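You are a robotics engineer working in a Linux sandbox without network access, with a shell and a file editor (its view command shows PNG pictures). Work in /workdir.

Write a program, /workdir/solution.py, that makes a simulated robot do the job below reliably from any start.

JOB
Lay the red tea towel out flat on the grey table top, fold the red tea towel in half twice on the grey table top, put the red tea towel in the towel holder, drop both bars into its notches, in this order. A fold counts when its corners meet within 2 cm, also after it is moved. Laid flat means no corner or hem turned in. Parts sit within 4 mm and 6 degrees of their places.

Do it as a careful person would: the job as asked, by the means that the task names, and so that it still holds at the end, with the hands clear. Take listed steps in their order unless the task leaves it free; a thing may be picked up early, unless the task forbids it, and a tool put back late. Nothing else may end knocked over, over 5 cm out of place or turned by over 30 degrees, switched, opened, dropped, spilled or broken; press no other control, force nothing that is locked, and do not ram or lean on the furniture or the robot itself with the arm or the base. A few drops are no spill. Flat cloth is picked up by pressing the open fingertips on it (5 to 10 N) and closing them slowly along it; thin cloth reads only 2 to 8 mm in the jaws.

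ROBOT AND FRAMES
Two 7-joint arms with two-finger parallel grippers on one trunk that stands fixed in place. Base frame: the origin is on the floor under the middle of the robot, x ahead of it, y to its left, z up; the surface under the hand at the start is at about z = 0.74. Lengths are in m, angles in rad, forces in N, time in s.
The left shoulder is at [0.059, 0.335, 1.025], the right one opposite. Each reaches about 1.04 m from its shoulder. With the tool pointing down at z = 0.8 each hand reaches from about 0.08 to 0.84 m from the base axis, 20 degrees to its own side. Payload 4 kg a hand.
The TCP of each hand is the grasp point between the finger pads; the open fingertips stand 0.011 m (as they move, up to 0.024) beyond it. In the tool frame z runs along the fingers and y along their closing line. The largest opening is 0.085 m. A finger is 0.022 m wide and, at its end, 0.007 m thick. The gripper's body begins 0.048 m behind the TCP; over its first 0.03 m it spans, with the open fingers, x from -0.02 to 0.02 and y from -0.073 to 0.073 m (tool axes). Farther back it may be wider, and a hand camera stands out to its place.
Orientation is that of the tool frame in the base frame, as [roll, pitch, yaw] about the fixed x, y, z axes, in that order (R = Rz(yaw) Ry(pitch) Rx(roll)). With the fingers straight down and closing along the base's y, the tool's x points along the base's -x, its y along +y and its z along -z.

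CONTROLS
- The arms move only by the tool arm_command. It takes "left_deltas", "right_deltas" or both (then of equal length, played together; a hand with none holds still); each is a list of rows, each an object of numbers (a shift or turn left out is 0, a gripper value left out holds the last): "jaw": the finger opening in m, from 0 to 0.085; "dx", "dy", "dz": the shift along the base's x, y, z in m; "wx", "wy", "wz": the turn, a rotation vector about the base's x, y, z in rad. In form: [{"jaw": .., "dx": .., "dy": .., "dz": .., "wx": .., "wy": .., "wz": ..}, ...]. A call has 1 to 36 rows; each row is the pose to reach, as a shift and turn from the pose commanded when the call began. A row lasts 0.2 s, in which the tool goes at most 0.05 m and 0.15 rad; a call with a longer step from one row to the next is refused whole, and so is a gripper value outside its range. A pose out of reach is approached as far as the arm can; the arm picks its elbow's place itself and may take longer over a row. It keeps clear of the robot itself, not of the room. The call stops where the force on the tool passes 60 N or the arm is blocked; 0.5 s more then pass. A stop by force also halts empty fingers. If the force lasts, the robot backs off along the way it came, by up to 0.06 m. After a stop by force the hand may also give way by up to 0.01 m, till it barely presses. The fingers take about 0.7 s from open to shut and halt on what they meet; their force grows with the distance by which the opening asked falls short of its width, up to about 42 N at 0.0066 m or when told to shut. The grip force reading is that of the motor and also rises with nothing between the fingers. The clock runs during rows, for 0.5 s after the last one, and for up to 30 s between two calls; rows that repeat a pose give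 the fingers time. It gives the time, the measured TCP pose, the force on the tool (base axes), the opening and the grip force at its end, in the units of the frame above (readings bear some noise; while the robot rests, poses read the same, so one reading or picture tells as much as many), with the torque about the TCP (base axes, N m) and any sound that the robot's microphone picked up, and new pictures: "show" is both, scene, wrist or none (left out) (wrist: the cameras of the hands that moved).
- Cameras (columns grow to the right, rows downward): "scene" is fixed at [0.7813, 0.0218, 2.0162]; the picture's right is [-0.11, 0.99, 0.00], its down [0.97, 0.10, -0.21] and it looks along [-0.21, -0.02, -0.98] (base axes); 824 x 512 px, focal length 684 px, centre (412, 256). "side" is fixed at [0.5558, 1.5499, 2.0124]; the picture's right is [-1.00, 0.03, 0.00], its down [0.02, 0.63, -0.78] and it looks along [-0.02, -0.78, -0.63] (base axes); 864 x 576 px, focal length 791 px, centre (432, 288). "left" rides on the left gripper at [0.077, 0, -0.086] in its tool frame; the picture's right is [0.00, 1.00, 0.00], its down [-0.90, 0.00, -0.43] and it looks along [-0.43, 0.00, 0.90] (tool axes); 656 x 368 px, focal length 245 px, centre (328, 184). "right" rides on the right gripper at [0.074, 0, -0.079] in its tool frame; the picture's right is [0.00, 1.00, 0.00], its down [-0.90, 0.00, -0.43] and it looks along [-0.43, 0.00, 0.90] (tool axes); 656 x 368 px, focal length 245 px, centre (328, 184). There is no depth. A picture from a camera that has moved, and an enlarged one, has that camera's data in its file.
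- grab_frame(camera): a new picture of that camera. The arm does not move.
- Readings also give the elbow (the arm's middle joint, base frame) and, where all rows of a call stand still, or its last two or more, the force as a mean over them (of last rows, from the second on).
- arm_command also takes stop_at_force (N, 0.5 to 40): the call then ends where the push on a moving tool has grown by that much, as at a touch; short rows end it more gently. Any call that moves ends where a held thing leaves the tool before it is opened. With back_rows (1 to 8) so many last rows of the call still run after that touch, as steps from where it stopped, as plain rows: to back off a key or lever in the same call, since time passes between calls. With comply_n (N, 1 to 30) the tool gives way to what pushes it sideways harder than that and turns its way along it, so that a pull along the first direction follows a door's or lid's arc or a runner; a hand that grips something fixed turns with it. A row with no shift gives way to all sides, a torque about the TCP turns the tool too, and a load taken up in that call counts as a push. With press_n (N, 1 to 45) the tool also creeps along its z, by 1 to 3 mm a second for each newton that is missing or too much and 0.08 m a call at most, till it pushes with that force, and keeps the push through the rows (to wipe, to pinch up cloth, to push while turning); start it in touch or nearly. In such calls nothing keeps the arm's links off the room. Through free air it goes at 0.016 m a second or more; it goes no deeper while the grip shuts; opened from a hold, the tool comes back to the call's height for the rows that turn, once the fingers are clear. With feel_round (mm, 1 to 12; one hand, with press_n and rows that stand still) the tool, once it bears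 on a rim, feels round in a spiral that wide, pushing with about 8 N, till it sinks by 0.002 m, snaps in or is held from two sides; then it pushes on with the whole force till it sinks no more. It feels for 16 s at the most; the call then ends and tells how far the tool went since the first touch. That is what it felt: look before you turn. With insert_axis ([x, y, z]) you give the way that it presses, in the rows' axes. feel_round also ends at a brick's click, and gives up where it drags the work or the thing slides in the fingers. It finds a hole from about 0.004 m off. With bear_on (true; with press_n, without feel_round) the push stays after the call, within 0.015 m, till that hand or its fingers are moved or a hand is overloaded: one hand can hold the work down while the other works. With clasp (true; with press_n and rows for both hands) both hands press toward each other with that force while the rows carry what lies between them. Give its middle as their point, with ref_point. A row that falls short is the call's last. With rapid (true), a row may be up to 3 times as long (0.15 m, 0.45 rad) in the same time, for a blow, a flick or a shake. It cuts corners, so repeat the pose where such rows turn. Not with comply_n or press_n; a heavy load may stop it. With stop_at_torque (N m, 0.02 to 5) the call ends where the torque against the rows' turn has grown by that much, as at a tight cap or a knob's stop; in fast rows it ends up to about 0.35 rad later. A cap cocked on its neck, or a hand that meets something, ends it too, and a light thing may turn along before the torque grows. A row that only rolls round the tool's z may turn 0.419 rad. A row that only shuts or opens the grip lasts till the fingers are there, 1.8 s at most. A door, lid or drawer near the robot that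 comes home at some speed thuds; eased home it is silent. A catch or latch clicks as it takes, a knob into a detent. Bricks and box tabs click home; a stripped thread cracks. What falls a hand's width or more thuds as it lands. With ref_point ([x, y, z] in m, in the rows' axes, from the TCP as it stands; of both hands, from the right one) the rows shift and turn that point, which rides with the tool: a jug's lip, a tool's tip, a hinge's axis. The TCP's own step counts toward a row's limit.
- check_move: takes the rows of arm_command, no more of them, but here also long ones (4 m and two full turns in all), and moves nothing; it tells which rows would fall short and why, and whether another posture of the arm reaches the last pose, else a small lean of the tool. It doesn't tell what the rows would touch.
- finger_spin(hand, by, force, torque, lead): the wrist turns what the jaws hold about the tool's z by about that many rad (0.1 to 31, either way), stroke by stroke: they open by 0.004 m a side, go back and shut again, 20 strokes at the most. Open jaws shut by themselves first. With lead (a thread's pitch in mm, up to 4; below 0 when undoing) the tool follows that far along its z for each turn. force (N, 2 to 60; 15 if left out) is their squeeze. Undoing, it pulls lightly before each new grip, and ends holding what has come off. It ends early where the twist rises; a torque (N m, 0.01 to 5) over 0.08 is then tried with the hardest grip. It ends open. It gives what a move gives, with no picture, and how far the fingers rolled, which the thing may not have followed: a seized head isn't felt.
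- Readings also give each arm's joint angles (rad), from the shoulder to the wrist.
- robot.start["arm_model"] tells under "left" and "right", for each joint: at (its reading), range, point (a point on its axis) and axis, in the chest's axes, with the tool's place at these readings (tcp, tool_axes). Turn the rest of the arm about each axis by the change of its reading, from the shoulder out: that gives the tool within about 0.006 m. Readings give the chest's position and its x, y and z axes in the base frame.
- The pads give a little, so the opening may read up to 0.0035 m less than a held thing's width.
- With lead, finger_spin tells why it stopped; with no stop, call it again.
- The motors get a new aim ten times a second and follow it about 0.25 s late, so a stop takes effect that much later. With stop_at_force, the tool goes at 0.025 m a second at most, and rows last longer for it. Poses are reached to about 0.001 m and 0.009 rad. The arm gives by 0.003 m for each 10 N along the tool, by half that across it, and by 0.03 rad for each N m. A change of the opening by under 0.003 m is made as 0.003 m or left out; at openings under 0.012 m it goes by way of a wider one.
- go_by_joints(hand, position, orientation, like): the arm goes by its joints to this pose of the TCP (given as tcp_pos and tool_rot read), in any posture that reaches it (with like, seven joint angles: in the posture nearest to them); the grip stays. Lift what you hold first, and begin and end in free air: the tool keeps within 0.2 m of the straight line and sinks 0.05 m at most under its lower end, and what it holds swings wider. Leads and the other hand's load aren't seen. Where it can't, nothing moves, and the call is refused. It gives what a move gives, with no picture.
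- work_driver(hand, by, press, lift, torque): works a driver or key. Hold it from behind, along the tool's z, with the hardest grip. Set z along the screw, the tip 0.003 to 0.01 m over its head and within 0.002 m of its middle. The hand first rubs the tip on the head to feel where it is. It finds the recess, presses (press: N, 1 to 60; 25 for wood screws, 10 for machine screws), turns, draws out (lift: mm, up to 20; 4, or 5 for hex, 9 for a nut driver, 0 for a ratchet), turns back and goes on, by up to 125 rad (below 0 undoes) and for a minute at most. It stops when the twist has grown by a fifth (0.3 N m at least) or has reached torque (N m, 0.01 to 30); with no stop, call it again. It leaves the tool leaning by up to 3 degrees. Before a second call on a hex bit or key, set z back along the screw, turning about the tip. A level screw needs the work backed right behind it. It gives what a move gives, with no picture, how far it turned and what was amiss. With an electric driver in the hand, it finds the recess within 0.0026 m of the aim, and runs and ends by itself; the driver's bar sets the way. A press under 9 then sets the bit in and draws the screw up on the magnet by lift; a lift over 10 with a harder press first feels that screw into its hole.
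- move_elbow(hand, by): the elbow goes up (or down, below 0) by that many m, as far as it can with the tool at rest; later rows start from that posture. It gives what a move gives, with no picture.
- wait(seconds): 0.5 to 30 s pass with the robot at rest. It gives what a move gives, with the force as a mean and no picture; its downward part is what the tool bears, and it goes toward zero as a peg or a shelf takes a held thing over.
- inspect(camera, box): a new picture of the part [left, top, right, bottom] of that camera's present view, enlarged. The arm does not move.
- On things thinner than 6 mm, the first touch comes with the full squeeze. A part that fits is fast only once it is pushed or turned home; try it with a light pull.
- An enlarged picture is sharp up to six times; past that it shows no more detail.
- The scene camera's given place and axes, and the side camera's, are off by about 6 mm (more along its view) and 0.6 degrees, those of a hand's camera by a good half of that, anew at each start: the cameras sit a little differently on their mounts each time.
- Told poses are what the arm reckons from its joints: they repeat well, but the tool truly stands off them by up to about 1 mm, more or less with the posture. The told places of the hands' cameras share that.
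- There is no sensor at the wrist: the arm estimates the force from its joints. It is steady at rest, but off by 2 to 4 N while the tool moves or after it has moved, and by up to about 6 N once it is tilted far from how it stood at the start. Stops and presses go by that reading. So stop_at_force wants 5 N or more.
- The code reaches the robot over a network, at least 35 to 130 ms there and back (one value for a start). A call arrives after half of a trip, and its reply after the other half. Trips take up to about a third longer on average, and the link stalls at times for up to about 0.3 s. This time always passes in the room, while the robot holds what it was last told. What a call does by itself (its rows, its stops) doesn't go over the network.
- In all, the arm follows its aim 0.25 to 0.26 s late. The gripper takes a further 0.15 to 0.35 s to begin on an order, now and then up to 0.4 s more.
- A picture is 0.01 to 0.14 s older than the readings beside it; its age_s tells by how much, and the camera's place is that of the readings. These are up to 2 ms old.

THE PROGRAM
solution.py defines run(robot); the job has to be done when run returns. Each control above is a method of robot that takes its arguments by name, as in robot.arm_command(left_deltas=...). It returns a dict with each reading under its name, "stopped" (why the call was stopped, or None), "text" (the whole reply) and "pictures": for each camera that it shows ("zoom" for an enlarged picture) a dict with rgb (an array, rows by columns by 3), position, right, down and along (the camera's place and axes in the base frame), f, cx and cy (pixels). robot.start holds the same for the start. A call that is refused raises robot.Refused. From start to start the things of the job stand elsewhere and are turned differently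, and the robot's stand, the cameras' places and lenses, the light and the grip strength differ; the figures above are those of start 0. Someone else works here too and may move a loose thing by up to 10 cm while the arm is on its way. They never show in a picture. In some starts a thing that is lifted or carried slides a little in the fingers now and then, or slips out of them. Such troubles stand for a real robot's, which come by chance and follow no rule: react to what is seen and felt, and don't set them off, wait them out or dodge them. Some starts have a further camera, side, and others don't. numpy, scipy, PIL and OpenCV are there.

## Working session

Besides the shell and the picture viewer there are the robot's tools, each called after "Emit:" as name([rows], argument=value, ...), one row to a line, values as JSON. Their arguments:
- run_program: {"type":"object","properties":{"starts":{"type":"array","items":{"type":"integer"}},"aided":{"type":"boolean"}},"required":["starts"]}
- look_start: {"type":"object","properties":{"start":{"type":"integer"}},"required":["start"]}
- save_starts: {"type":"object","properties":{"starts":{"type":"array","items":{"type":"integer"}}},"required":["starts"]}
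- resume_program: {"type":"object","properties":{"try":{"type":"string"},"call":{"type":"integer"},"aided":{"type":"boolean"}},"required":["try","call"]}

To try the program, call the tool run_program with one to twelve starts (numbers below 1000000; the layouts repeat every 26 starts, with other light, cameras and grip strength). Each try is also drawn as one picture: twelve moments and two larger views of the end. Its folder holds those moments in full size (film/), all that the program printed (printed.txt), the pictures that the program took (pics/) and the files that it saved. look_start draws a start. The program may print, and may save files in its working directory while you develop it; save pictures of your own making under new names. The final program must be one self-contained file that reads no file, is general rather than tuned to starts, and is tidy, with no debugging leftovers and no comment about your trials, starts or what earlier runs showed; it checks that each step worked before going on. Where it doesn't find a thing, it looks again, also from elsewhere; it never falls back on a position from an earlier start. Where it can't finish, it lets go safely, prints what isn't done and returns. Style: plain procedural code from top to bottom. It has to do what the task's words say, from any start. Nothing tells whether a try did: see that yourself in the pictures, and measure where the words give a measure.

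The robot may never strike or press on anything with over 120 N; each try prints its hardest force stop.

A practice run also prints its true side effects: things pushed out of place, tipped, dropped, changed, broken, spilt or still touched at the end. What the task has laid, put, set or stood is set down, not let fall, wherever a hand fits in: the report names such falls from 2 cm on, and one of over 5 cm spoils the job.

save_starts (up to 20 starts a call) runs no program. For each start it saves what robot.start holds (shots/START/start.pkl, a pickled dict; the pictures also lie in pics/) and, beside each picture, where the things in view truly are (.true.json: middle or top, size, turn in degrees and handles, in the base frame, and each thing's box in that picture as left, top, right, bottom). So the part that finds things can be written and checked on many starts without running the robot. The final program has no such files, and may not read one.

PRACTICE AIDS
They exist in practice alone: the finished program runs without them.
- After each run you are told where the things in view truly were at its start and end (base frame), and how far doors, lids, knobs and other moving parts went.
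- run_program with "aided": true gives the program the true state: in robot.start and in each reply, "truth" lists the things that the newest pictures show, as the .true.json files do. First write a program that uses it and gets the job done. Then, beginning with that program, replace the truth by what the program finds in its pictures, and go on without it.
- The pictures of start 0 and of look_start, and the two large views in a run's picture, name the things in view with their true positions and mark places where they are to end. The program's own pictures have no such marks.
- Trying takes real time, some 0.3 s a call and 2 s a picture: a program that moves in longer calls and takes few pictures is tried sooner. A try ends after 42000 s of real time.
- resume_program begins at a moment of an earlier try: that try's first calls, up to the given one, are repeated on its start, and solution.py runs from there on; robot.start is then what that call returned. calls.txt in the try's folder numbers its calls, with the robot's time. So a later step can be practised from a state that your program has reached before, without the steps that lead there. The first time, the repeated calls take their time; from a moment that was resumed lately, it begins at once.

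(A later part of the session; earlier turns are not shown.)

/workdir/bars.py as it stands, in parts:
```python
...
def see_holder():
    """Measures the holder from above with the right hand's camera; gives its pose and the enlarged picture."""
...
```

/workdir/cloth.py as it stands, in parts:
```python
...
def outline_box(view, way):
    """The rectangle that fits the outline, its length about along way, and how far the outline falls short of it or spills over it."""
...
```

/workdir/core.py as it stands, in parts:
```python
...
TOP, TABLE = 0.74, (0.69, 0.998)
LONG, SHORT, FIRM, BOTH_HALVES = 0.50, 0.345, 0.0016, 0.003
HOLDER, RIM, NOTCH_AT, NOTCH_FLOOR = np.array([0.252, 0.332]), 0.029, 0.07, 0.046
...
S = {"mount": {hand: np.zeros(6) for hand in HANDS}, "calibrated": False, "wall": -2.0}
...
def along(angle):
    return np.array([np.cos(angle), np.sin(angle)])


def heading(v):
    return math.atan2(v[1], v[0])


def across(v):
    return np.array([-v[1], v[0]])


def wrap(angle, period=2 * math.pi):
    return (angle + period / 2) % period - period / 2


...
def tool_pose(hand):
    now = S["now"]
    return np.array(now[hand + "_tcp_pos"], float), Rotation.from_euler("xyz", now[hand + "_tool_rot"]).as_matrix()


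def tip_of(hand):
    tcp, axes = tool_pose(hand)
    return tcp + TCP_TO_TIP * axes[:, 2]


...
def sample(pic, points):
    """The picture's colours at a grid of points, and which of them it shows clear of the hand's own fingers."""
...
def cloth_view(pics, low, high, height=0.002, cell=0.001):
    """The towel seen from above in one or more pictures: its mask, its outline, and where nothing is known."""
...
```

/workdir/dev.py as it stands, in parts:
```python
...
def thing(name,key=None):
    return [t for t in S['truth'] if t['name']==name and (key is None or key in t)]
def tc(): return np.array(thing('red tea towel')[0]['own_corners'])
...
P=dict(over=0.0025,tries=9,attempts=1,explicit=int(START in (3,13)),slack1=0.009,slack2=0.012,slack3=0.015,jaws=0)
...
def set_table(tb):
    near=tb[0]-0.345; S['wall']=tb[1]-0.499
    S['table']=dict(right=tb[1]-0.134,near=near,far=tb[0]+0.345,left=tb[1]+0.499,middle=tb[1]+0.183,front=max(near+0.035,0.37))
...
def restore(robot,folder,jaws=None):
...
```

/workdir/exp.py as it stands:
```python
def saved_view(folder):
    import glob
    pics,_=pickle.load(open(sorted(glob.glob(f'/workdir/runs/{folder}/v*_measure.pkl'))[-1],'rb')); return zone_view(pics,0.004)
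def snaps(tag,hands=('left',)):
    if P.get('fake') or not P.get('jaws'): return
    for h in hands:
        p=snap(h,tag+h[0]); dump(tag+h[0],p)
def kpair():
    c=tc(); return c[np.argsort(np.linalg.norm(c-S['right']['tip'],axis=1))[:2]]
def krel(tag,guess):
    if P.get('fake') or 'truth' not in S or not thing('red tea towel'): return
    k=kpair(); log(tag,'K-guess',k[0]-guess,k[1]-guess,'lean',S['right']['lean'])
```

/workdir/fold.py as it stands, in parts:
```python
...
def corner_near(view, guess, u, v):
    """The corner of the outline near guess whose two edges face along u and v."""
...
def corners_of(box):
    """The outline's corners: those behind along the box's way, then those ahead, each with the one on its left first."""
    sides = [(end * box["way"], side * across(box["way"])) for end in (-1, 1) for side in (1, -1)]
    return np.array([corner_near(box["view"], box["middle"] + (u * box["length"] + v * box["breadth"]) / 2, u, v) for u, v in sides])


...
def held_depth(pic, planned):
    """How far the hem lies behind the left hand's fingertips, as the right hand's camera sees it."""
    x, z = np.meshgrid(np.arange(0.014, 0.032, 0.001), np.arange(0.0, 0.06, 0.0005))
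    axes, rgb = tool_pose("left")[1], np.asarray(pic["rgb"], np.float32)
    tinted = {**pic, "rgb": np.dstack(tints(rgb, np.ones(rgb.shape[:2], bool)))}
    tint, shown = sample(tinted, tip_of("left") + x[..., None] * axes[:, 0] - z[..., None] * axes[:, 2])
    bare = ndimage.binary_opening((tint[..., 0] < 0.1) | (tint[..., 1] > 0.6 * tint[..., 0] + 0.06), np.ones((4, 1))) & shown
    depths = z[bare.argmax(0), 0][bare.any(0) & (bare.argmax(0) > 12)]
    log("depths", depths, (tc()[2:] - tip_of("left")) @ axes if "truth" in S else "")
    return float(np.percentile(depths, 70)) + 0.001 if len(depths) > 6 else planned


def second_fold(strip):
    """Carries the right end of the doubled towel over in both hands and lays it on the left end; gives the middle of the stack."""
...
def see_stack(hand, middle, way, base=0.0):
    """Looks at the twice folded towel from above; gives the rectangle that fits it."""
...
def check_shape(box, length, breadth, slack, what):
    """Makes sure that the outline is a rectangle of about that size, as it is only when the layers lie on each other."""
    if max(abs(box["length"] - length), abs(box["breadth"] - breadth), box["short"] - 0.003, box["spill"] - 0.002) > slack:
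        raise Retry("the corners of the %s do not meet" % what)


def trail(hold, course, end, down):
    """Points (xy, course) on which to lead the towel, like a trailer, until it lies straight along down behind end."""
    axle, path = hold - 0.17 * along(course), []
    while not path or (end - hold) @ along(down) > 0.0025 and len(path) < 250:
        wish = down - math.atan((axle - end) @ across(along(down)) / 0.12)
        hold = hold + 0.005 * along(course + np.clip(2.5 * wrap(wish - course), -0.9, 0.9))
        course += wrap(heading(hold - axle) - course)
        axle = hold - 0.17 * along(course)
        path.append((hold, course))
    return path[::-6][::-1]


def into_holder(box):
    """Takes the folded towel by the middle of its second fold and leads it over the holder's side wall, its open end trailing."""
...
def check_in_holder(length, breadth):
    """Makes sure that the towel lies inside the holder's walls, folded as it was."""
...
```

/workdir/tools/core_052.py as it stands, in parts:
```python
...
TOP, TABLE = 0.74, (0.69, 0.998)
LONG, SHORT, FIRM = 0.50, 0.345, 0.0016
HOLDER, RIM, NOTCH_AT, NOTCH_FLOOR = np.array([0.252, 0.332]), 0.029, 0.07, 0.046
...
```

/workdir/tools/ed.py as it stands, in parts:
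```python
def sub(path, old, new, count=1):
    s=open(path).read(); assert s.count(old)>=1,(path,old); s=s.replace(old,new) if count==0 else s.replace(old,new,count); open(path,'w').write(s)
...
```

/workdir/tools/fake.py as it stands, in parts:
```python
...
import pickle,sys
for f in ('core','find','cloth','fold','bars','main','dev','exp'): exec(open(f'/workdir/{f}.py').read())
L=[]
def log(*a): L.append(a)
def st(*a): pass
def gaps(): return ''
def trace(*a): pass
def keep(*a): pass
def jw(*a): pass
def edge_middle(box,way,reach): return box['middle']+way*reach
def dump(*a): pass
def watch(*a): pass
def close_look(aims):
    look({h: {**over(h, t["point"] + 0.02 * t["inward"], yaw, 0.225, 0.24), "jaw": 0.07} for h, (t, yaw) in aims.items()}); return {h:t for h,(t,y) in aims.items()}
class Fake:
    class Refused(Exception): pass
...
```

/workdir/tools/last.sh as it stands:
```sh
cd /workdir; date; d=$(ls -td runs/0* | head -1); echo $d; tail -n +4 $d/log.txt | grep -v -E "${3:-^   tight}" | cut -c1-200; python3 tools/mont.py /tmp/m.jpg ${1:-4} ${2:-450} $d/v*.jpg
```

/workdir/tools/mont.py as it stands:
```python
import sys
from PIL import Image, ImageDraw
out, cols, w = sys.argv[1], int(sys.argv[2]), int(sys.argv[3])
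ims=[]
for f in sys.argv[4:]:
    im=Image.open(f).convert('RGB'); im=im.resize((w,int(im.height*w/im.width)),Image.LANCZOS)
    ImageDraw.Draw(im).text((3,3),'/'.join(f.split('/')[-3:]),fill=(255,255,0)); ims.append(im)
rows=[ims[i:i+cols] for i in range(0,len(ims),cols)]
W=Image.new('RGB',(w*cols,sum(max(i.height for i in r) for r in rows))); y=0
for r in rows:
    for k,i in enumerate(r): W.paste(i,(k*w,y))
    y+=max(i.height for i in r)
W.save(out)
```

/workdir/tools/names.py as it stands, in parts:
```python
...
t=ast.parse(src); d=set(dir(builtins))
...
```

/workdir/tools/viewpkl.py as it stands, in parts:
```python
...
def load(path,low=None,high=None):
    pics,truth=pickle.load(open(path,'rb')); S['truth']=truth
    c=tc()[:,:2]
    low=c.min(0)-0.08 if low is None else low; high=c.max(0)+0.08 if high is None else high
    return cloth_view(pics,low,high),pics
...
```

```bash
cd /workdir; cat > /tmp/t5.py <<'EOF'
import sys
argv=sys.argv; __name__='x'
exec(open('/workdir/tools/fake.py').read())
def trail2(hold, course, end, down, a=0.17, look=0.12, gain=2.5, most=0.9):
    axle, path = hold - a * along(course), []
    while not path or (end - hold) @ along(down) > 0.0025 and len(path) < 250:
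        wish = down - math.atan((axle - end) @ across(along(down)) / look)
        hold = hold + 0.005 * along(course + np.clip(gain * wrap(wish - course), -most, most))
        course += wrap(heading(hold - axle) - course)
        axle = hold - a * along(course)
        path.append((hold, course))
    return path
for kw in ({},dict(look=.16),dict(look=.16,most=.6),dict(look=.2,gain=3.5,most=.6),dict(look=.25,gain=5,most=.5)):
  for off in (-.06,-.11,-.16):
    p=trail2(np.array([off,.446+.02]),-math.pi/2,np.array([0,-.103]),-math.pi/2,**kw)
    pts=np.array([h+u*along(c)+v*across(along(c)) for h,c in p for u in np.linspace(-.23,.02,26) for v in (-.089,.089)])
    print(kw,off,'near@.22 %.3f near@.166 %.3f near@.09 %.3f far@.166 %.3f far@.09 %.3f'%(pts[pts[:,1]<.22,0].min(),pts[pts[:,1]<.166,0].min(),pts[pts[:,1]<.09,0].min(),pts[pts[:,1]<.166,0].max(),pts[pts[:,1]<.09,0].max()),'max course %.0f end %.0f'%(max(math.degrees(c)+90 for h,c in p),math.degrees(p[-1][1])+90),p[-1][0].round(3))
EOF
python3 /tmp/t5.py
```

```text
{} -0.06 near@.22 -0.091 near@.166 -0.091 near@.09 -0.091 far@.166 0.102 far@.09 0.094 max course 18 end -1 [-0.001 -0.102]
{} -0.11 near@.22 -0.091 near@.166 -0.091 near@.09 -0.091 far@.166 0.112 far@.09 0.100 max course 30 end -1 [-0.002 -0.103]
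{} -0.16 near@.22 -0.092 near@.166 -0.092 near@.09 -0.092 far@.166 0.120 far@.09 0.106 max course 40 end -2 [-0.002 -0.104]
{'look': 0.16} -0.06 near@.22 -0.089 near@.166 -0.089 near@.09 -0.089 far@.166 0.101 far@.09 0.096 max course 14 end -0 [ 0.    -0.103]
{'look': 0.16} -0.11 near@.22 -0.089 near@.166 -0.088 near@.09 -0.088 far@.166 0.108 far@.09 0.102 max course 25 end -0 [ 0.001 -0.104]
{'look': 0.16} -0.16 near@.22 -0.091 near@.166 -0.088 near@.09 -0.087 far@.166 0.114 far@.09 0.107 max course 34 end -0 [ 0.002 -0.102]
{'look': 0.16, 'most': 0.6} -0.06 near@.22 -0.089 near@.166 -0.089 near@.09 -0.089 far@.166 0.101 far@.09 0.097 max course 14 end -0 [ 0.    -0.105]
{'look': 0.16, 'most': 0.6} -0.11 near@.22 -0.091 near@.166 -0.088 near@.09 -0.087 far@.166 0.110 far@.09 0.104 max course 24 end -0 [ 0.002 -0.104]
{'look': 0.16, 'most': 0.6} -0.16 near@.22 -0.096 near@.166 -0.090 near@.09 -0.087 far@.166 0.115 far@.09 0.110 max course 32 end 0 [ 0.004 -0.105]
{'look': 0.2, 'gain': 3.5, 'most': 0.6} -0.06 near@.22 -0.094 near@.166 -0.092 near@.09 -0.091 far@.166 0.094 far@.09 0.092 max course 13 end 1 [ 0.001 -0.103]
{'look': 0.2, 'gain': 3.5, 'most': 0.6} -0.11 near@.22 -0.101 near@.166 -0.097 near@.09 -0.093 far@.166 0.096 far@.09 0.095 max course 22 end 2 [ 0.001 -0.102]
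{'look': 0.2, 'gain': 3.5, 'most': 0.6} -0.16 near@.22 -0.110 near@.166 -0.103 near@.09 -0.097 far@.166 0.097 far@.09 0.097 max course 29 end 3 [ 0.002 -0.102]
{'look': 0.25, 'gain': 5, 'most': 0.5} -0.06 near@.22 -0.100 near@.166 -0.097 near@.09 -0.095 far@.166 0.088 far@.09 0.088 max course 11 end 1 [-0.001 -0.102]
{'look': 0.25, 'gain': 5, 'most': 0.5} -0.11 near@.22 -0.112 near@.166 -0.107 near@.09 -0.101 far@.166 0.088 far@.09 0.088 max course 19 end 3 [-0.002 -0.101]
{'look': 0.25, 'gain': 5, 'most': 0.5} -0.16 near@.22 -0.127 near@.166 -0.118 near@.09 -0.109 far@.166 0.087 far@.09 0.087 max course 26 end 5 [-0.003 -0.103]
```

```bash
cd /workdir; cat > /tmp/e.py <<'EOF'
exec(open('tools/ed.py').read())
sub('fold.py','across(along(down)) / 0.12)','across(along(down)) / 0.18)')
sub('fold.py','np.clip(2.5 * wrap(wish - course), -0.9, 0.9)','np.clip(3 * wrap(wish - course), -0.6, 0.6)')
sub('fold.py','''    """Makes sure that the outline is a rectangle of about that size, as it is only when the layers lie on each other."""
''','''    """Makes sure that the outline is a rectangle of about that size, as it is only when the layers lie on each other."""
    sides(box, length, breadth, what)
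''')
open('dev.py','a').write('''def sides(box,length,breadth,what):
    try: c=corners_of(box); w=box['way']
    except Retry: return
    log('SIDES',what,np.array([length,breadth]),'len l/r',np.array([(c[2]-c[0])@w,(c[3]-c[1])@w])-length,'br behind/ahead',np.array([(c[0]-c[1])@across(w),(c[2]-c[3])@across(w)])-breadth,gaps(),tc() if 'truth' in S and thing('red tea towel') else '')
''')
open('solution.py','w').write('''for f in ('core','find','cloth','fold','bars','main','dev','exp'): exec(open(f'/workdir/{f}.py').read())
def run(robot):
    restore(robot,'030_start13'); P['jaws']=1
    try:
        strip=outline_box(saved_view('030_start13'),[0,1.]); length,breadth=.246,.1765
        check_shape(strip,.493,breadth,0.02,'first fold')
        middle=second_fold(strip); log('FOLD2')
        down = along(see_holder()[0][2] - math.pi / 2)
        stack = see_stack("right", middle, down); st("stack")
        check_shape(stack, length, breadth, 0.03, "second fold")
        into_holder(stack); log("IN")
        check_in_holder(length, breadth)
    except (Trouble,Retry) as why: log('TROUBLE',why)
''')
EOF
python3 /tmp/e.py; python3 tools/names.py core.py find.py cloth.py fold.py bars.py main.py dev.py exp.py solution.py; cat > /tmp/t6.py <<'EOF'
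import sys
argv=sys.argv; __name__='x'
exec(open('/workdir/tools/fake.py').read())
log=lambda *a:print(*[np.round(x,4).tolist() if isinstance(x,np.ndarray) else x for x in a])
set_table((.628,-.024))
box=outline_box(saved_view('030_start13'),[0,1.]); print(corners_of(box).round(4))
pic,truth=pickle.load(open('/workdir/runs/065_start13/v10_levelr.pkl','rb'))
TR=pickle.load(open('/workdir/runs/065_start13/joints.pkl','rb'))
n=[t[2] for t in TR if abs(t[2]['time_s']-242.1)<0.06][0]
S['now']={**n,'left_width':.0024,'right_width':.0024}
print(held_depth(pic,0.1))
pic,truth=pickle.load(open('/workdir/runs/065_start13/v09_levell.pkl','rb'))
nl=corners_of(box)[2]
view = cloth_view([pic], nl - [0.06, 0.08], np.minimum(nl + [0.13, 0.06], [2.0, S["table"]["left"]]), 0.008)
print(corner_near(view,nl,box['way'],across(box['way'])))
EOF
python3 /tmp/t6.py
```

```text
unused: ['BOTH_HALVES', 'begin', 'drop_bars', 'find_holder', 'find_zone', 'jaws', 'on_plane', 'set_table', 'stow_towel', 'zoom']
box [0.4558, 0.1897] 90.0 0.4936 0.1783 0.0079 0.0062 [0.0006, 0.0083, 0.0026, 0.0036] [0.5015, 0.1902] free 1.0
[[ 0.3741 -0.061 ]
 [ 0.55   -0.056 ]
 [ 0.37    0.439 ]
 [ 0.55    0.4336]]
depths [0.0315, 0.031, 0.031, 0.031, 0.031, 0.0305, 0.0305, 0.0295, 0.029, 0.029, 0.0285, 0.028] 
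0.032
[0.36939154 0.42895843]
```

Emit:
resume_program(try="030_start13", call=64, aided=true)

```text
start 13: the program ran to its end; ended at 264 s after 25 calls; force stops 0; side effects: none; picture: runs/067_start13/film.png
truly, at the start (base frame, m): red tea towel middle [0.476, 0.128, 0.765], its own corners [[0.43, 0.209, 0.746], [0.386, 0.098, 0.741], [0.46, 0.003, 0.782], [0.596, 0.232, 0.741]], 19% lying open; grey table top top [0.628, -0.024, 0.74], turned -90.0 degrees; towel holder top [0.568, -0.324, 0.748], turned -90.0 degrees; dark wooden bar middle [0.334, -0.237, 0.751], turned 6.0 degrees; dark wooden bar middle [0.403, -0.319, 0.751], turned -180.0 degrees; towel holder middle [0.568, -0.324, 0.77], turned -90.0 degrees
truly, at the end (base frame, m): red tea towel middle [0.569, -0.313, 0.751], its own corners [[0.489, -0.194, 0.757], [0.491, -0.193, 0.754], [0.49, -0.194, 0.766], [0.487, -0.194, 0.76]], 26% lying open; grey table top top [0.628, -0.024, 0.74], turned -90.0 degrees; towel holder top [0.568, -0.324, 0.748], turned -90.0 degrees; dark wooden bar middle [0.334, -0.237, 0.751], turned 6.0 degrees; dark wooden bar middle [0.403, -0.319, 0.751], turned -180.0 degrees; tap handle middle [0.478, 0.724, 0.892], turned -90.0 degrees; ribbed cover nut middle [0.518, 0.724, 0.852], turned -90.0 degrees; towel holder middle [0.568, -0.324, 0.77], turned -90.0 degrees; scrap dish middle [0.393, 0.584, 0.751], turned -90.0 degrees; scaled cartridge middle [0.466, 0.869, 0.774], turned -90.0 degrees
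```

```bash
cd /workdir; bash tools/last.sh 4 480 '^(leans|   tight)'
```

```text
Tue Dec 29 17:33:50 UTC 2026
runs/067_start13
box [0.456, 0.19] 90.0 0.4936 0.1783 0.0079 0.0062 [0.001, 0.008, 0.003, 0.004] [0.501, 0.19] free 1.0
SIDES first fold [0.493, 0.176] len l/r [0.007, -0.003] br behind/ahead [-0.001, 0.003] [0.008, 0.005, 0.492, 0.491, 0.497, 0.486] [[0.373, 0.437, 0.755], [0.377, 0.431, 0.751], [0.375, -0.06, 0.741],
   elbow left 0.414 -0.2309 -0.225 2.9 None
corner [0.55, -0.056] [0.548, -0.055]
[shut] t=210.1 real=82 l:[0.39, 0.524, 0.99] y180 w=0.0852 F=[0.4, 0.4, -0.5] r:[0.528, -0.036, 0.743] y270 w=0.0063 F=[-0.8, -0.6, 6.7]
       [[0.372, 0.436, 0.754], [0.376, 0.431, 0.751], [0.379, -0.06, 0.741], [0.379, -0.055, 0.743]] 0.5 0.755 
flap K-guess [0.011, 0.003, -0.001] [0.007, 0.002, -0.004] lean [-0.004, 0.4]
in K-guess [0.009, 0.002, -0.001] [0.004, 0.003, -0.004] lean [-0.004, 0.4]
K K-guess [-0.021, -0.001, 0.0] [-0.009, -0.0, -0.006] lean [-0.004, 0.4]
[K] t=224.4 real=317 l:[0.386, 0.348, 0.825] y110 w=0.0024 F=[-0.4, 0.5, -0.6] r:[0.394, 0.313, 0.955] y92 w=0.0024 F=[-2.1, 0.8, -0.7]
       [[0.37, 0.428, 0.754], [0.375, 0.423, 0.751], [0.365, 0.382, 0.815], [0.377, 0.383, 0.809]] 0.24 0.972 
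[level] t=227.2 real=397 l:[0.399, 0.279, 0.921] y180 w=0.0024 F=[4.2, -1.2, -2.3] r:[0.526, 0.286, 0.92] y90 w=0.0024 F=[-5.5, 0.4, 0.9]
       [[0.37, 0.428, 0.754], [0.375, 0.423, 0.751], [0.37, 0.281, 0.947], [0.366, 0.296, 0.936]] 0.25 0.95 
depths [0.033, 0.033, 0.038, 0.036, 0.034, 0.034, 0.034, 0.03, 0.03, 0.03, 0.03, 0.03, 0.029, 0.028, 0.028, 0.028, 0.028, 0.028] [[-0.024, 0.013, -0.028], [-0.03, -0.005, -0.027]]
shift [-0.001, -0.01] [0.369, 0.429] depth 0.034
[landed] t=230.4 real=488 l:[0.398, 0.398, 0.757] y180 w=0.0024 F=[5.8, -0.6, -0.7] r:[0.524, 0.41, 0.752] y90 w=0.0024 F=[-9.2, -0.1, 4.0]
       [[0.371, 0.428, 0.755], [0.375, 0.423, 0.751], [0.366, 0.406, 0.781], [0.365, 0.419, 0.771]] 0.25 0.784 
[free] t=233.7 real=539 l:[0.386, 0.659, 0.99] y180 w=0.0225 F=[-0.6, 0.5, -0.3] r:[0.529, 0.377, 0.858] y90 w=0.0123 F=[-2.6, -0.4, -0.2]
       [[0.372, 0.43, 0.749], [0.373, 0.428, 0.747], [0.375, 0.433, 0.759], [0.371, 0.434, 0.752]] 0.25 0.759 
FOLD2
holder [0.568, -0.322, 0.0, 0.0] [0.568, -0.3232, 0.0048, -0.0029] ('holder', 112, 112, 2e-05) [([0.568, -0.324, 0.77], -90.0, 0)]
gaps [0.003, 0.008, 0.005, 0.013, 0.011, 0.008]
box [0.457, 0.313] -90.4 0.2462 0.1789 0.0064 0.0041 [0.0, 0.003, 0.0, 0.009] [0.253, 0.182] free 1.0
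[stack] t=241.8 real=573 l:[0.386, 0.658, 0.99] y180 w=0.0225 F=[-0.3, 0.5, 0.8] r:[0.429, 0.275, 0.947] y180 w=0.0852 F=[-2.2, 0.5, -0.9]
       [[0.372, 0.43, 0.749], [0.373, 0.428, 0.747], [0.375, 0.433, 0.759], [0.371, 0.434, 0.752]] 0.25 0.759 
SIDES second fold [0.246, 0.176] len l/r [-0.004, 0.005] br behind/ahead [0.003, 0.004] [0.003, 0.008, 0.005, 0.013, 0.011, 0.008] [[0.372, 0.43, 0.749], [0.373, 0.428, 0.747], [0.375, 0.433, 0.759], 
[shut] t=247.3 real=684 l:[0.386, 0.658, 0.99] y180 w=0.0225 F=[-0.2, 1.3, 1.1] r:[0.458, 0.216, 0.744] y180 w=0.0045 F=[-1.7, -1.3, 8.0]
       [[0.37, 0.431, 0.749], [0.372, 0.429, 0.746], [0.374, 0.433, 0.759], [0.37, 0.435, 0.752]] 0.24 0.765 
[carry] t=248.8 real=729 l:[0.386, 0.658, 0.99] y180 w=0.0225 F=[-0.3, 0.7, 0.5] r:[0.488, 0.177, 0.806] y189 w=0.0039 F=[-1.3, 1.6, -0.2]
       [[0.374, 0.364, 0.749], [0.375, 0.362, 0.747], [0.377, 0.366, 0.759], [0.372, 0.367, 0.752]] 0.22 0.819 
gaps [0.003, 0.009, 0.005, 0.013, 0.011, 0.008]
[carry] t=258.6 real=956 l:[0.386, 0.658, 0.99] y180 w=0.0225 F=[-1.3, 1.1, -0.2] r:[0.569, -0.424, 0.764] y180 w=0.0039 F=[-2.1, 2.2, -2.9]
       [[0.489, -0.194, 0.757], [0.491, -0.193, 0.754], [0.49, -0.194, 0.766], [0.487, -0.194, 0.76]] 0.25 0.778 
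gaps [0.004, 0.007, 0.004, 0.012, 0.009, 0.007]
IN
gaps [0.004, 0.007, 0.004, 0.012, 0.009, 0.007]
box [0.572, -0.315] -91.2 0.2453 0.1771 0.0051 0.0029 [0.001, 0.002, 0.003, 0.007] [0.25, 0.181] free 1.0
[in] t=263.3 real=994 l:[0.386, 0.658, 0.99] y180 w=0.0225 F=[-2.1, 0.6, 0.3] r:[0.555, -0.322, 0.954] y180 w=0.0852 F=[-0.6, -0.8, -0.2]
       [[0.489, -0.194, 0.757], [0.491, -0.193, 0.754], [0.49, -0.194, 0.766], [0.487, -0.194, 0.76]] 0.26 0.766 
SIDES towel in the holder [0.246, 0.176] len l/r [0.0, 0.002] br behind/ahead [0.003, -0.001] [0.004, 0.007, 0.004, 0.012, 0.009, 0.007] [[0.489, -0.194, 0.757], [0.491, -0.193, 0.754], [0.49, -0.194,
```

View /tmp/m.jpg

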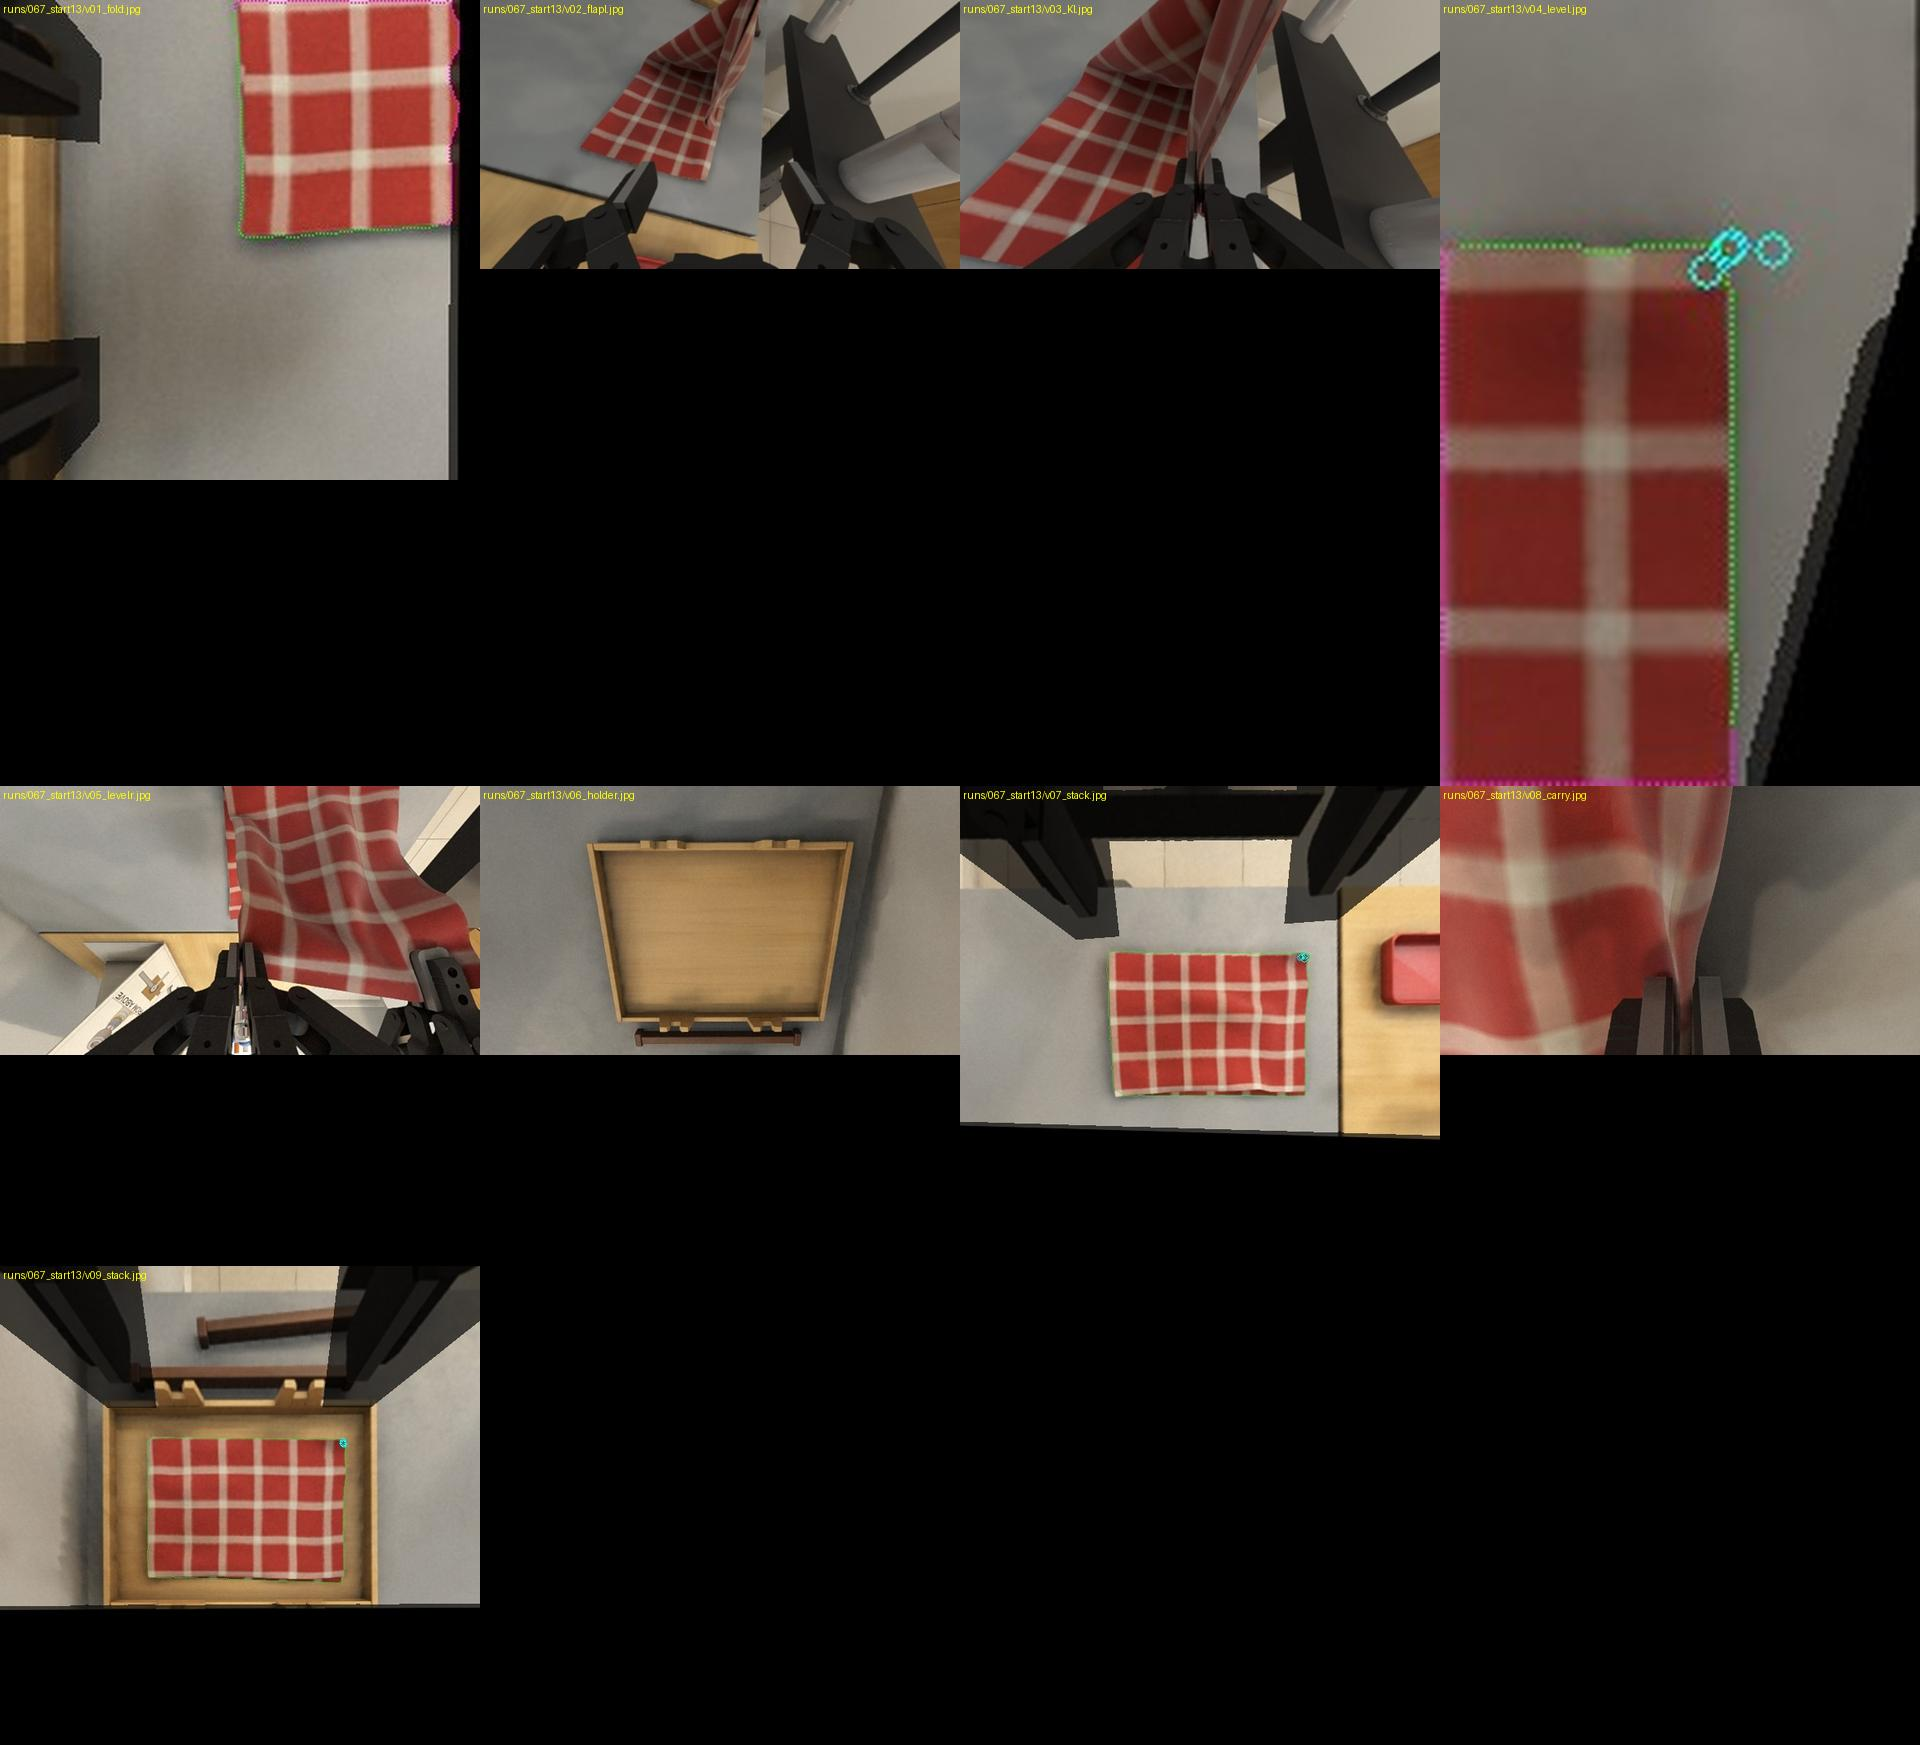

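```bash
cd /workdir; cat > /tmp/t1.py <<'EOF'
import sys
argv=sys.argv; __name__='x'
exec(open('/workdir/tools/fake.py').read())
pics,truth=pickle.load(open('/workdir/runs/067_start13/v04_level.pkl','rb')); pic=pics[0] if pics[0]['position'][0]>.5 else pics[1]
TR=pickle.load(open('/workdir/runs/067_start13/joints.pkl','rb'))
n=[t[2] for t in TR if abs(t[2]['time_s']-227.2)<0.06][0]
S['now']={**n,'left_width':.0024,'right_width':.0024}
ax=tool_pose('left')[1]; tip=tip_of('left')
x,z=np.meshgrid(np.arange(-0.03,0.12,0.0005),np.arange(-0.07,0.04,0.0005))
rgb,shown=sample(pic,tip+x[...,None]*ax[:,0]+z[...,None]*ax[:,2])
rgb[~shown]*=0.3
im=cv2.resize(rgb.astype(np.uint8),None,fx=3,fy=3)
for xx in (0,.02,.04,.06): cv2.line(im,(int((xx+.03)*6000),0),(int((xx+.03)*6000),660),(0,255,0))
for zz in (0,-.02,-.04): cv2.line(im,(0,int((zz+.07)*6000)),(900,int((zz+.07)*6000)),(0,255,0))
cv2.imwrite('/tmp/a.png',im[...,::-1])
EOF
python3 /tmp/t1.py
```

```text
(no output)
```

View /tmp/a.png

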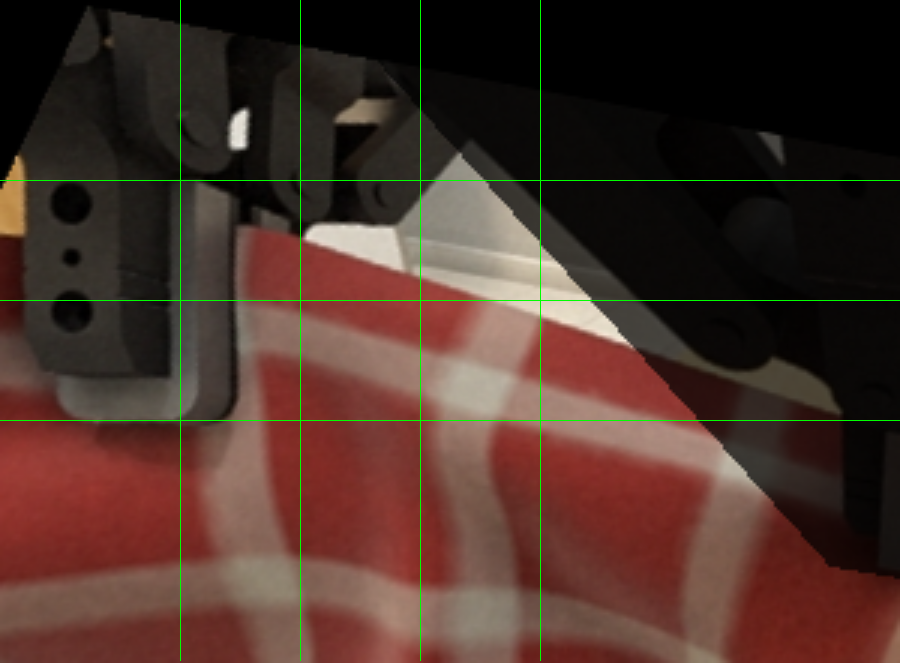

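```bash
cd /workdir; cat > /tmp/e.py <<'EOF'
exec(open('tools/ed.py').read())
sub('fold.py','''    bare = ndimage.binary_opening((tint[..., 0] < 0.1) | (tint[..., 1] > 0.6 * tint[..., 0] + 0.06), np.ones((4, 1))) & shown
''','''    red, yellow, light = np.moveaxis(tint, -1, 0)
    bare = ndimage.binary_opening((red < np.where(light < -0.9, 0.4, 0.1)) | (yellow > 0.6 * red + 0.06), np.ones((4, 1))) & shown
''')
sub('fold.py','float(np.percentile(depths, 70)) + 0.001','float(np.median(depths)) + 0.002')
sub('core.py','LONG, SHORT, FIRM, BOTH_HALVES = 0.50, 0.345, 0.0016, 0.003','LONG, SHORT, FIRM = 0.50, 0.345, 0.0016')
EOF
python3 /tmp/e.py; python3 /tmp/t6.py | tail -3; cat >> /tmp/t1.py <<'EOF'
log=print
print(held_depth(pic,0.1))
EOF
python3 /tmp/t1.py; cp tools/solution_full.py solution.py; python3 tools/names.py core.py find.py cloth.py fold.py bars.py main.py dev.py exp.py solution.py; python3 tools/fake.py flat,fold,bars 2>&1 | grep -E '!!|FLIP|Error|Trace' | cut -c1-250; cat tools/brief.py
```

```text
depths [0.0315, 0.031, 0.031, 0.031, 0.031, 0.0305, 0.0305, 0.0295, 0.029, 0.029, 0.0285, 0.028] 
0.0325
[0.36939154 0.42895843]
depths [0.033  0.033  0.033  0.0325 0.032  0.032  0.032  0.0305 0.0305 0.03
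 0.0295 0.0295 0.029  0.0285 0.0285 0.028  0.0275 0.0275] 
0.03225
unused: ['jaws', 'on_plane', 'restore', 'saved_view', 'set_table', 'zoom']
import sys,ast,re,numpy as np
for r in sys.argv[1:]:
    L=open(r+'/log.txt').read().split('\n'); print('==',r); out=[]
    for j,l in enumerate(L):
        if l.startswith('['):
            tag=l[1:l.index(']')]; w='/'.join(str(round(float(x)*1000,1)) if float(x)<.02 else '-' for x in re.findall(r'w=([0-9.]+)',l)); t=re.search(r't=([0-9.]+)',l).group(1)
            if tag in ('survey',): out.append('\n t'+t.split('.')[0])
            elif tag in ('shut','taut','laid','lifted','fold2','hang','end'): out.append(f'{tag}({w})')
        elif l.startswith(('spread','span','hem span','diagonal span')): out.append(l.replace(' ','=').replace('diagonal=span','diag'))
        elif l.startswith(('again','weak','TROUBLE','FLAT','FOLD','IN','BARS','   off')): out.append('<'+l.strip()[:70]+'>')
        elif l.startswith('box'): out.append('box'+' '.join(l.split(']')[1].split()[:5]))
        elif l.startswith('gaps') and (L[j-1].startswith(('FOLD','box')) or 1) and '[' in l: out.append('g'+str([int(x*1000) for x in ast.literal_eval(l[5:l.index(']')+1])]).replace(' ',''))
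    print(*out)
```

Emit:
run_program(starts=[0,3,4,6,9,10], aided=true)

```text
start 0: the program ran to its end; ended at 482 s after 198 calls; force stops 0; side effects: none; picture: runs/068_start0/film.png
truly, at the start (base frame, m): red tea towel middle [0.424, 0.136, 0.764], its own corners [[0.403, 0.217, 0.745], [0.323, 0.13, 0.741], [0.355, 0.019, 0.758], [0.584, 0.217, 0.746]], 20% lying open; grey table top top [0.578, 0.026, 0.74], turned -90.0 degrees; towel holder top [0.518, -0.274, 0.748], turned -90.0 degrees; dark wooden bar middle [0.284, -0.263, 0.751], turned -5.0 degrees; dark wooden bar middle [0.341, -0.274, 0.751], turned -180.0 degrees; towel holder middle [0.518, -0.274, 0.77], turned -90.0 degrees
truly, at the end (base frame, m): red tea towel middle [0.521, -0.27, 0.752], its own corners [[0.444, -0.164, 0.773], [0.448, -0.145, 0.752], [0.447, -0.143, 0.751], [0.448, -0.142, 0.749]], 26% lying open; grey table top top [0.578, 0.026, 0.74], turned -90.0 degrees; towel holder top [0.518, -0.274, 0.748], turned -90.0 degrees; dark wooden bar middle [0.518, -0.343, 0.793], turned -90.0 degrees; dark wooden bar middle [0.517, -0.343, 0.815], turned 90.0 degrees; tap handle middle [0.428, 0.774, 0.892], turned -90.0 degrees; ribbed cover nut middle [0.468, 0.774, 0.852], turned -90.0 degrees; scrap dish middle [0.343, 0.634, 0.751], turned -90.0 degrees; towel holder middle [0.518, -0.274, 0.77], turned -90.0 degrees; leaflet middle [0.746, 0.774, 0.873], turned -90.0 degrees

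start 3: the program ran to its end; ended at 557 s after 196 calls; force stops 0; side effects: none; picture: runs/068_start3/film.png
truly, at the start (base frame, m): red tea towel middle [0.623, -0.325, 0.766], its own corners [[0.62, -0.239, 0.751], [0.535, -0.325, 0.745], [0.6, -0.336, 0.793], [0.773, -0.271, 0.741]], 16% lying open; grey table top top [0.678, -0.424, 0.74], turned -90.0 degrees; towel holder top [0.618, -0.724, 0.748], turned -90.0 degrees; dark wooden bar middle [0.367, -0.697, 0.751], turned 178.0 degrees; dark wooden bar middle [0.454, -0.747, 0.751], turned -176.0 degrees; towel holder middle [0.618, -0.724, 0.77], turned -90.0 degrees; scrap dish middle [0.443, 0.184, 0.751], turned -90.0 degrees
truly, at the end (base frame, m): red tea towel middle [0.551, -0.244, 0.741], its own corners [[0.38, -0.494, 0.744], [0.719, -0.477, 0.757], [0.712, 0.001, 0.757], [0.38, -0.009, 0.756]], 98% lying open; grey table top top [0.678, -0.424, 0.74], turned -90.0 degrees; towel holder top [0.618, -0.724, 0.748], turned -90.0 degrees; dark wooden bar middle [0.367, -0.697, 0.751], turned 178.0 degrees; dark wooden bar middle [0.454, -0.747, 0.751], turned -176.0 degrees; towel holder middle [0.618, -0.724, 0.77], turned -90.0 degrees; leaflet middle [0.847, 0.324, 0.873], turned -90.0 degrees; ribbed cover nut middle [0.568, 0.324, 0.852], turned -90.0 degrees; scrap dish middle [0.443, 0.184, 0.751], turned -90.0 degrees

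start 4: the program ran to its end; ended at 456 s after 165 calls; force stops 0; side effects: none; picture: runs/068_start4/film.png
truly, at the start (base frame, m): red tea towel middle [0.515, -0.192, 0.768], its own corners [[0.454, -0.115, 0.741], [0.408, -0.239, 0.741], [0.56, -0.327, 0.751], [0.623, -0.097, 0.741]], 20% lying open; grey table top top [0.578, -0.374, 0.74], turned -90.0 degrees; towel holder top [0.518, -0.674, 0.748], turned -90.0 degrees; dark wooden bar middle [0.274, -0.641, 0.751], turned -178.0 degrees; dark wooden bar middle [0.334, -0.633, 0.751], turned 176.0 degrees; towel holder middle [0.518, -0.674, 0.77], turned -90.0 degrees; scrap dish middle [0.343, 0.234, 0.751], turned -90.0 degrees; tap handle middle [0.429, 0.374, 0.892], turned -90.0 degrees
truly, at the end (base frame, m): red tea towel middle [0.466, -0.044, 0.748], its own corners [[0.371, 0.073, 0.741], [0.376, 0.072, 0.741], [0.365, 0.072, 0.749], [0.471, -0.032, 0.747]], 25% lying open; grey table top top [0.578, -0.374, 0.74], turned -90.0 degrees; towel holder top [0.518, -0.674, 0.748], turned -90.0 degrees; dark wooden bar middle [0.274, -0.641, 0.751], turned -178.0 degrees; dark wooden bar middle [0.334, -0.633, 0.751], turned 176.0 degrees; scrap dish middle [0.343, 0.234, 0.751], turned -90.0 degrees; towel holder middle [0.518, -0.674, 0.77], turned -90.0 degrees; leaflet middle [0.747, 0.374, 0.873], turned -90.0 degrees

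start 6: the program ran to its end; ended at 496 s after 210 calls; force stops 0; side effects: none; picture: runs/068_start6/film.png
truly, at the start (base frame, m): red tea towel middle [0.636, 0.251, 0.766], its own corners [[0.661, 0.335, 0.741], [0.558, 0.281, 0.747], [0.553, 0.113, 0.741], [0.783, 0.217, 0.741]], 21% lying open; grey table top top [0.778, 0.026, 0.74], turned -90.0 degrees; towel holder top [0.718, -0.274, 0.748], turned -90.0 degrees; dark wooden bar middle [0.495, -0.264, 0.751], turned -179.0 degrees; dark wooden bar middle [0.554, -0.252, 0.751], turned -178.0 degrees; towel holder middle [0.718, -0.274, 0.77], turned -90.0 degrees
truly, at the end (base frame, m): red tea towel middle [0.723, -0.267, 0.754], its own corners [[0.803, -0.196, 0.752], [0.639, -0.148, 0.767], [0.633, -0.162, 0.753], [0.633, -0.173, 0.761]], 25% lying open; grey table top top [0.778, 0.026, 0.74], turned -90.0 degrees; towel holder top [0.718, -0.274, 0.748], turned -90.0 degrees; dark wooden bar middle [0.718, -0.344, 0.793], turned -90.0 degrees; dark wooden bar middle [0.717, -0.344, 0.815], turned -90.0 degrees; towel holder middle [0.718, -0.274, 0.77], turned -90.0 degrees; scrap dish middle [0.543, 0.634, 0.751], turned -90.0 degrees

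start 9: the program ran to its end; ended at 371 s after 162 calls; force stops 0; side effects: none; picture: runs/068_start9/film.png
truly, at the start (base frame, m): red tea towel middle [0.598, -0.181, 0.764], its own corners [[0.535, -0.102, 0.742], [0.479, -0.191, 0.741], [0.603, -0.205, 0.793], [0.741, -0.143, 0.741]], 18% lying open; grey table top top [0.728, -0.324, 0.74], turned -90.0 degrees; towel holder top [0.668, -0.624, 0.748], turned -90.0 degrees; dark wooden bar middle [0.426, -0.622, 0.751], turned -179.0 degrees; dark wooden bar middle [0.494, -0.623, 0.751], turned -176.0 degrees; towel holder middle [0.668, -0.624, 0.77], turned -90.0 degrees
truly, at the end (base frame, m): red tea towel middle [0.671, -0.619, 0.751], its own corners [[0.594, -0.497, 0.75], [0.598, -0.498, 0.749], [0.59, -0.5, 0.765], [0.588, -0.498, 0.759]], 26% lying open; grey table top top [0.728, -0.324, 0.74], turned -90.0 degrees; towel holder top [0.668, -0.624, 0.748], turned -90.0 degrees; dark wooden bar middle [0.668, -0.694, 0.793], turned -90.0 degrees; dark wooden bar middle [0.667, -0.554, 0.793], turned -90.0 degrees; scrap dish middle [0.493, 0.284, 0.751], turned -90.0 degrees; towel holder middle [0.668, -0.624, 0.77], turned -90.0 degrees

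start 10: the program ran to its end; ended at 457 s after 181 calls; force stops 0; side effects: none; picture: runs/068_start10/film.png
truly, at the start (base frame, m): red tea towel middle [0.669, 0.098, 0.764], its own corners [[0.633, 0.19, 0.751], [0.564, 0.09, 0.742], [0.658, -0.049, 0.751], [0.82, 0.161, 0.741]], 21% lying open; grey table top top [0.728, -0.024, 0.74], turned -90.0 degrees; towel holder top [0.668, -0.324, 0.748], turned -90.0 degrees; dark wooden bar middle [0.417, -0.328, 0.751], turned -2.0 degrees; dark wooden bar middle [0.485, -0.339, 0.751], turned 178.0 degrees; towel holder middle [0.668, -0.324, 0.77], turned -90.0 degrees
truly, at the end (base frame, m): red tea towel middle [0.667, -0.323, 0.752], its own corners [[0.583, -0.203, 0.754], [0.585, -0.203, 0.749], [0.579, -0.217, 0.77], [0.584, -0.203, 0.762]], 26% lying open; grey table top top [0.728, -0.024, 0.74], turned -90.0 degrees; towel holder top [0.668, -0.324, 0.748], turned -90.0 degrees; dark wooden bar middle [0.667, -0.394, 0.793], turned -90.0 degrees; dark wooden bar middle [0.668, -0.254, 0.793], turned 90.0 degrees; tap handle middle [0.578, 0.724, 0.892], turned -90.0 degrees; scrap dish middle [0.493, 0.584, 0.751], turned -90.0 degrees; ribbed cover nut middle [0.618, 0.724, 0.852], turned -90.0 degrees; towel holder middle [0.668, -0.324, 0.77], turned -90.0 degrees
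```

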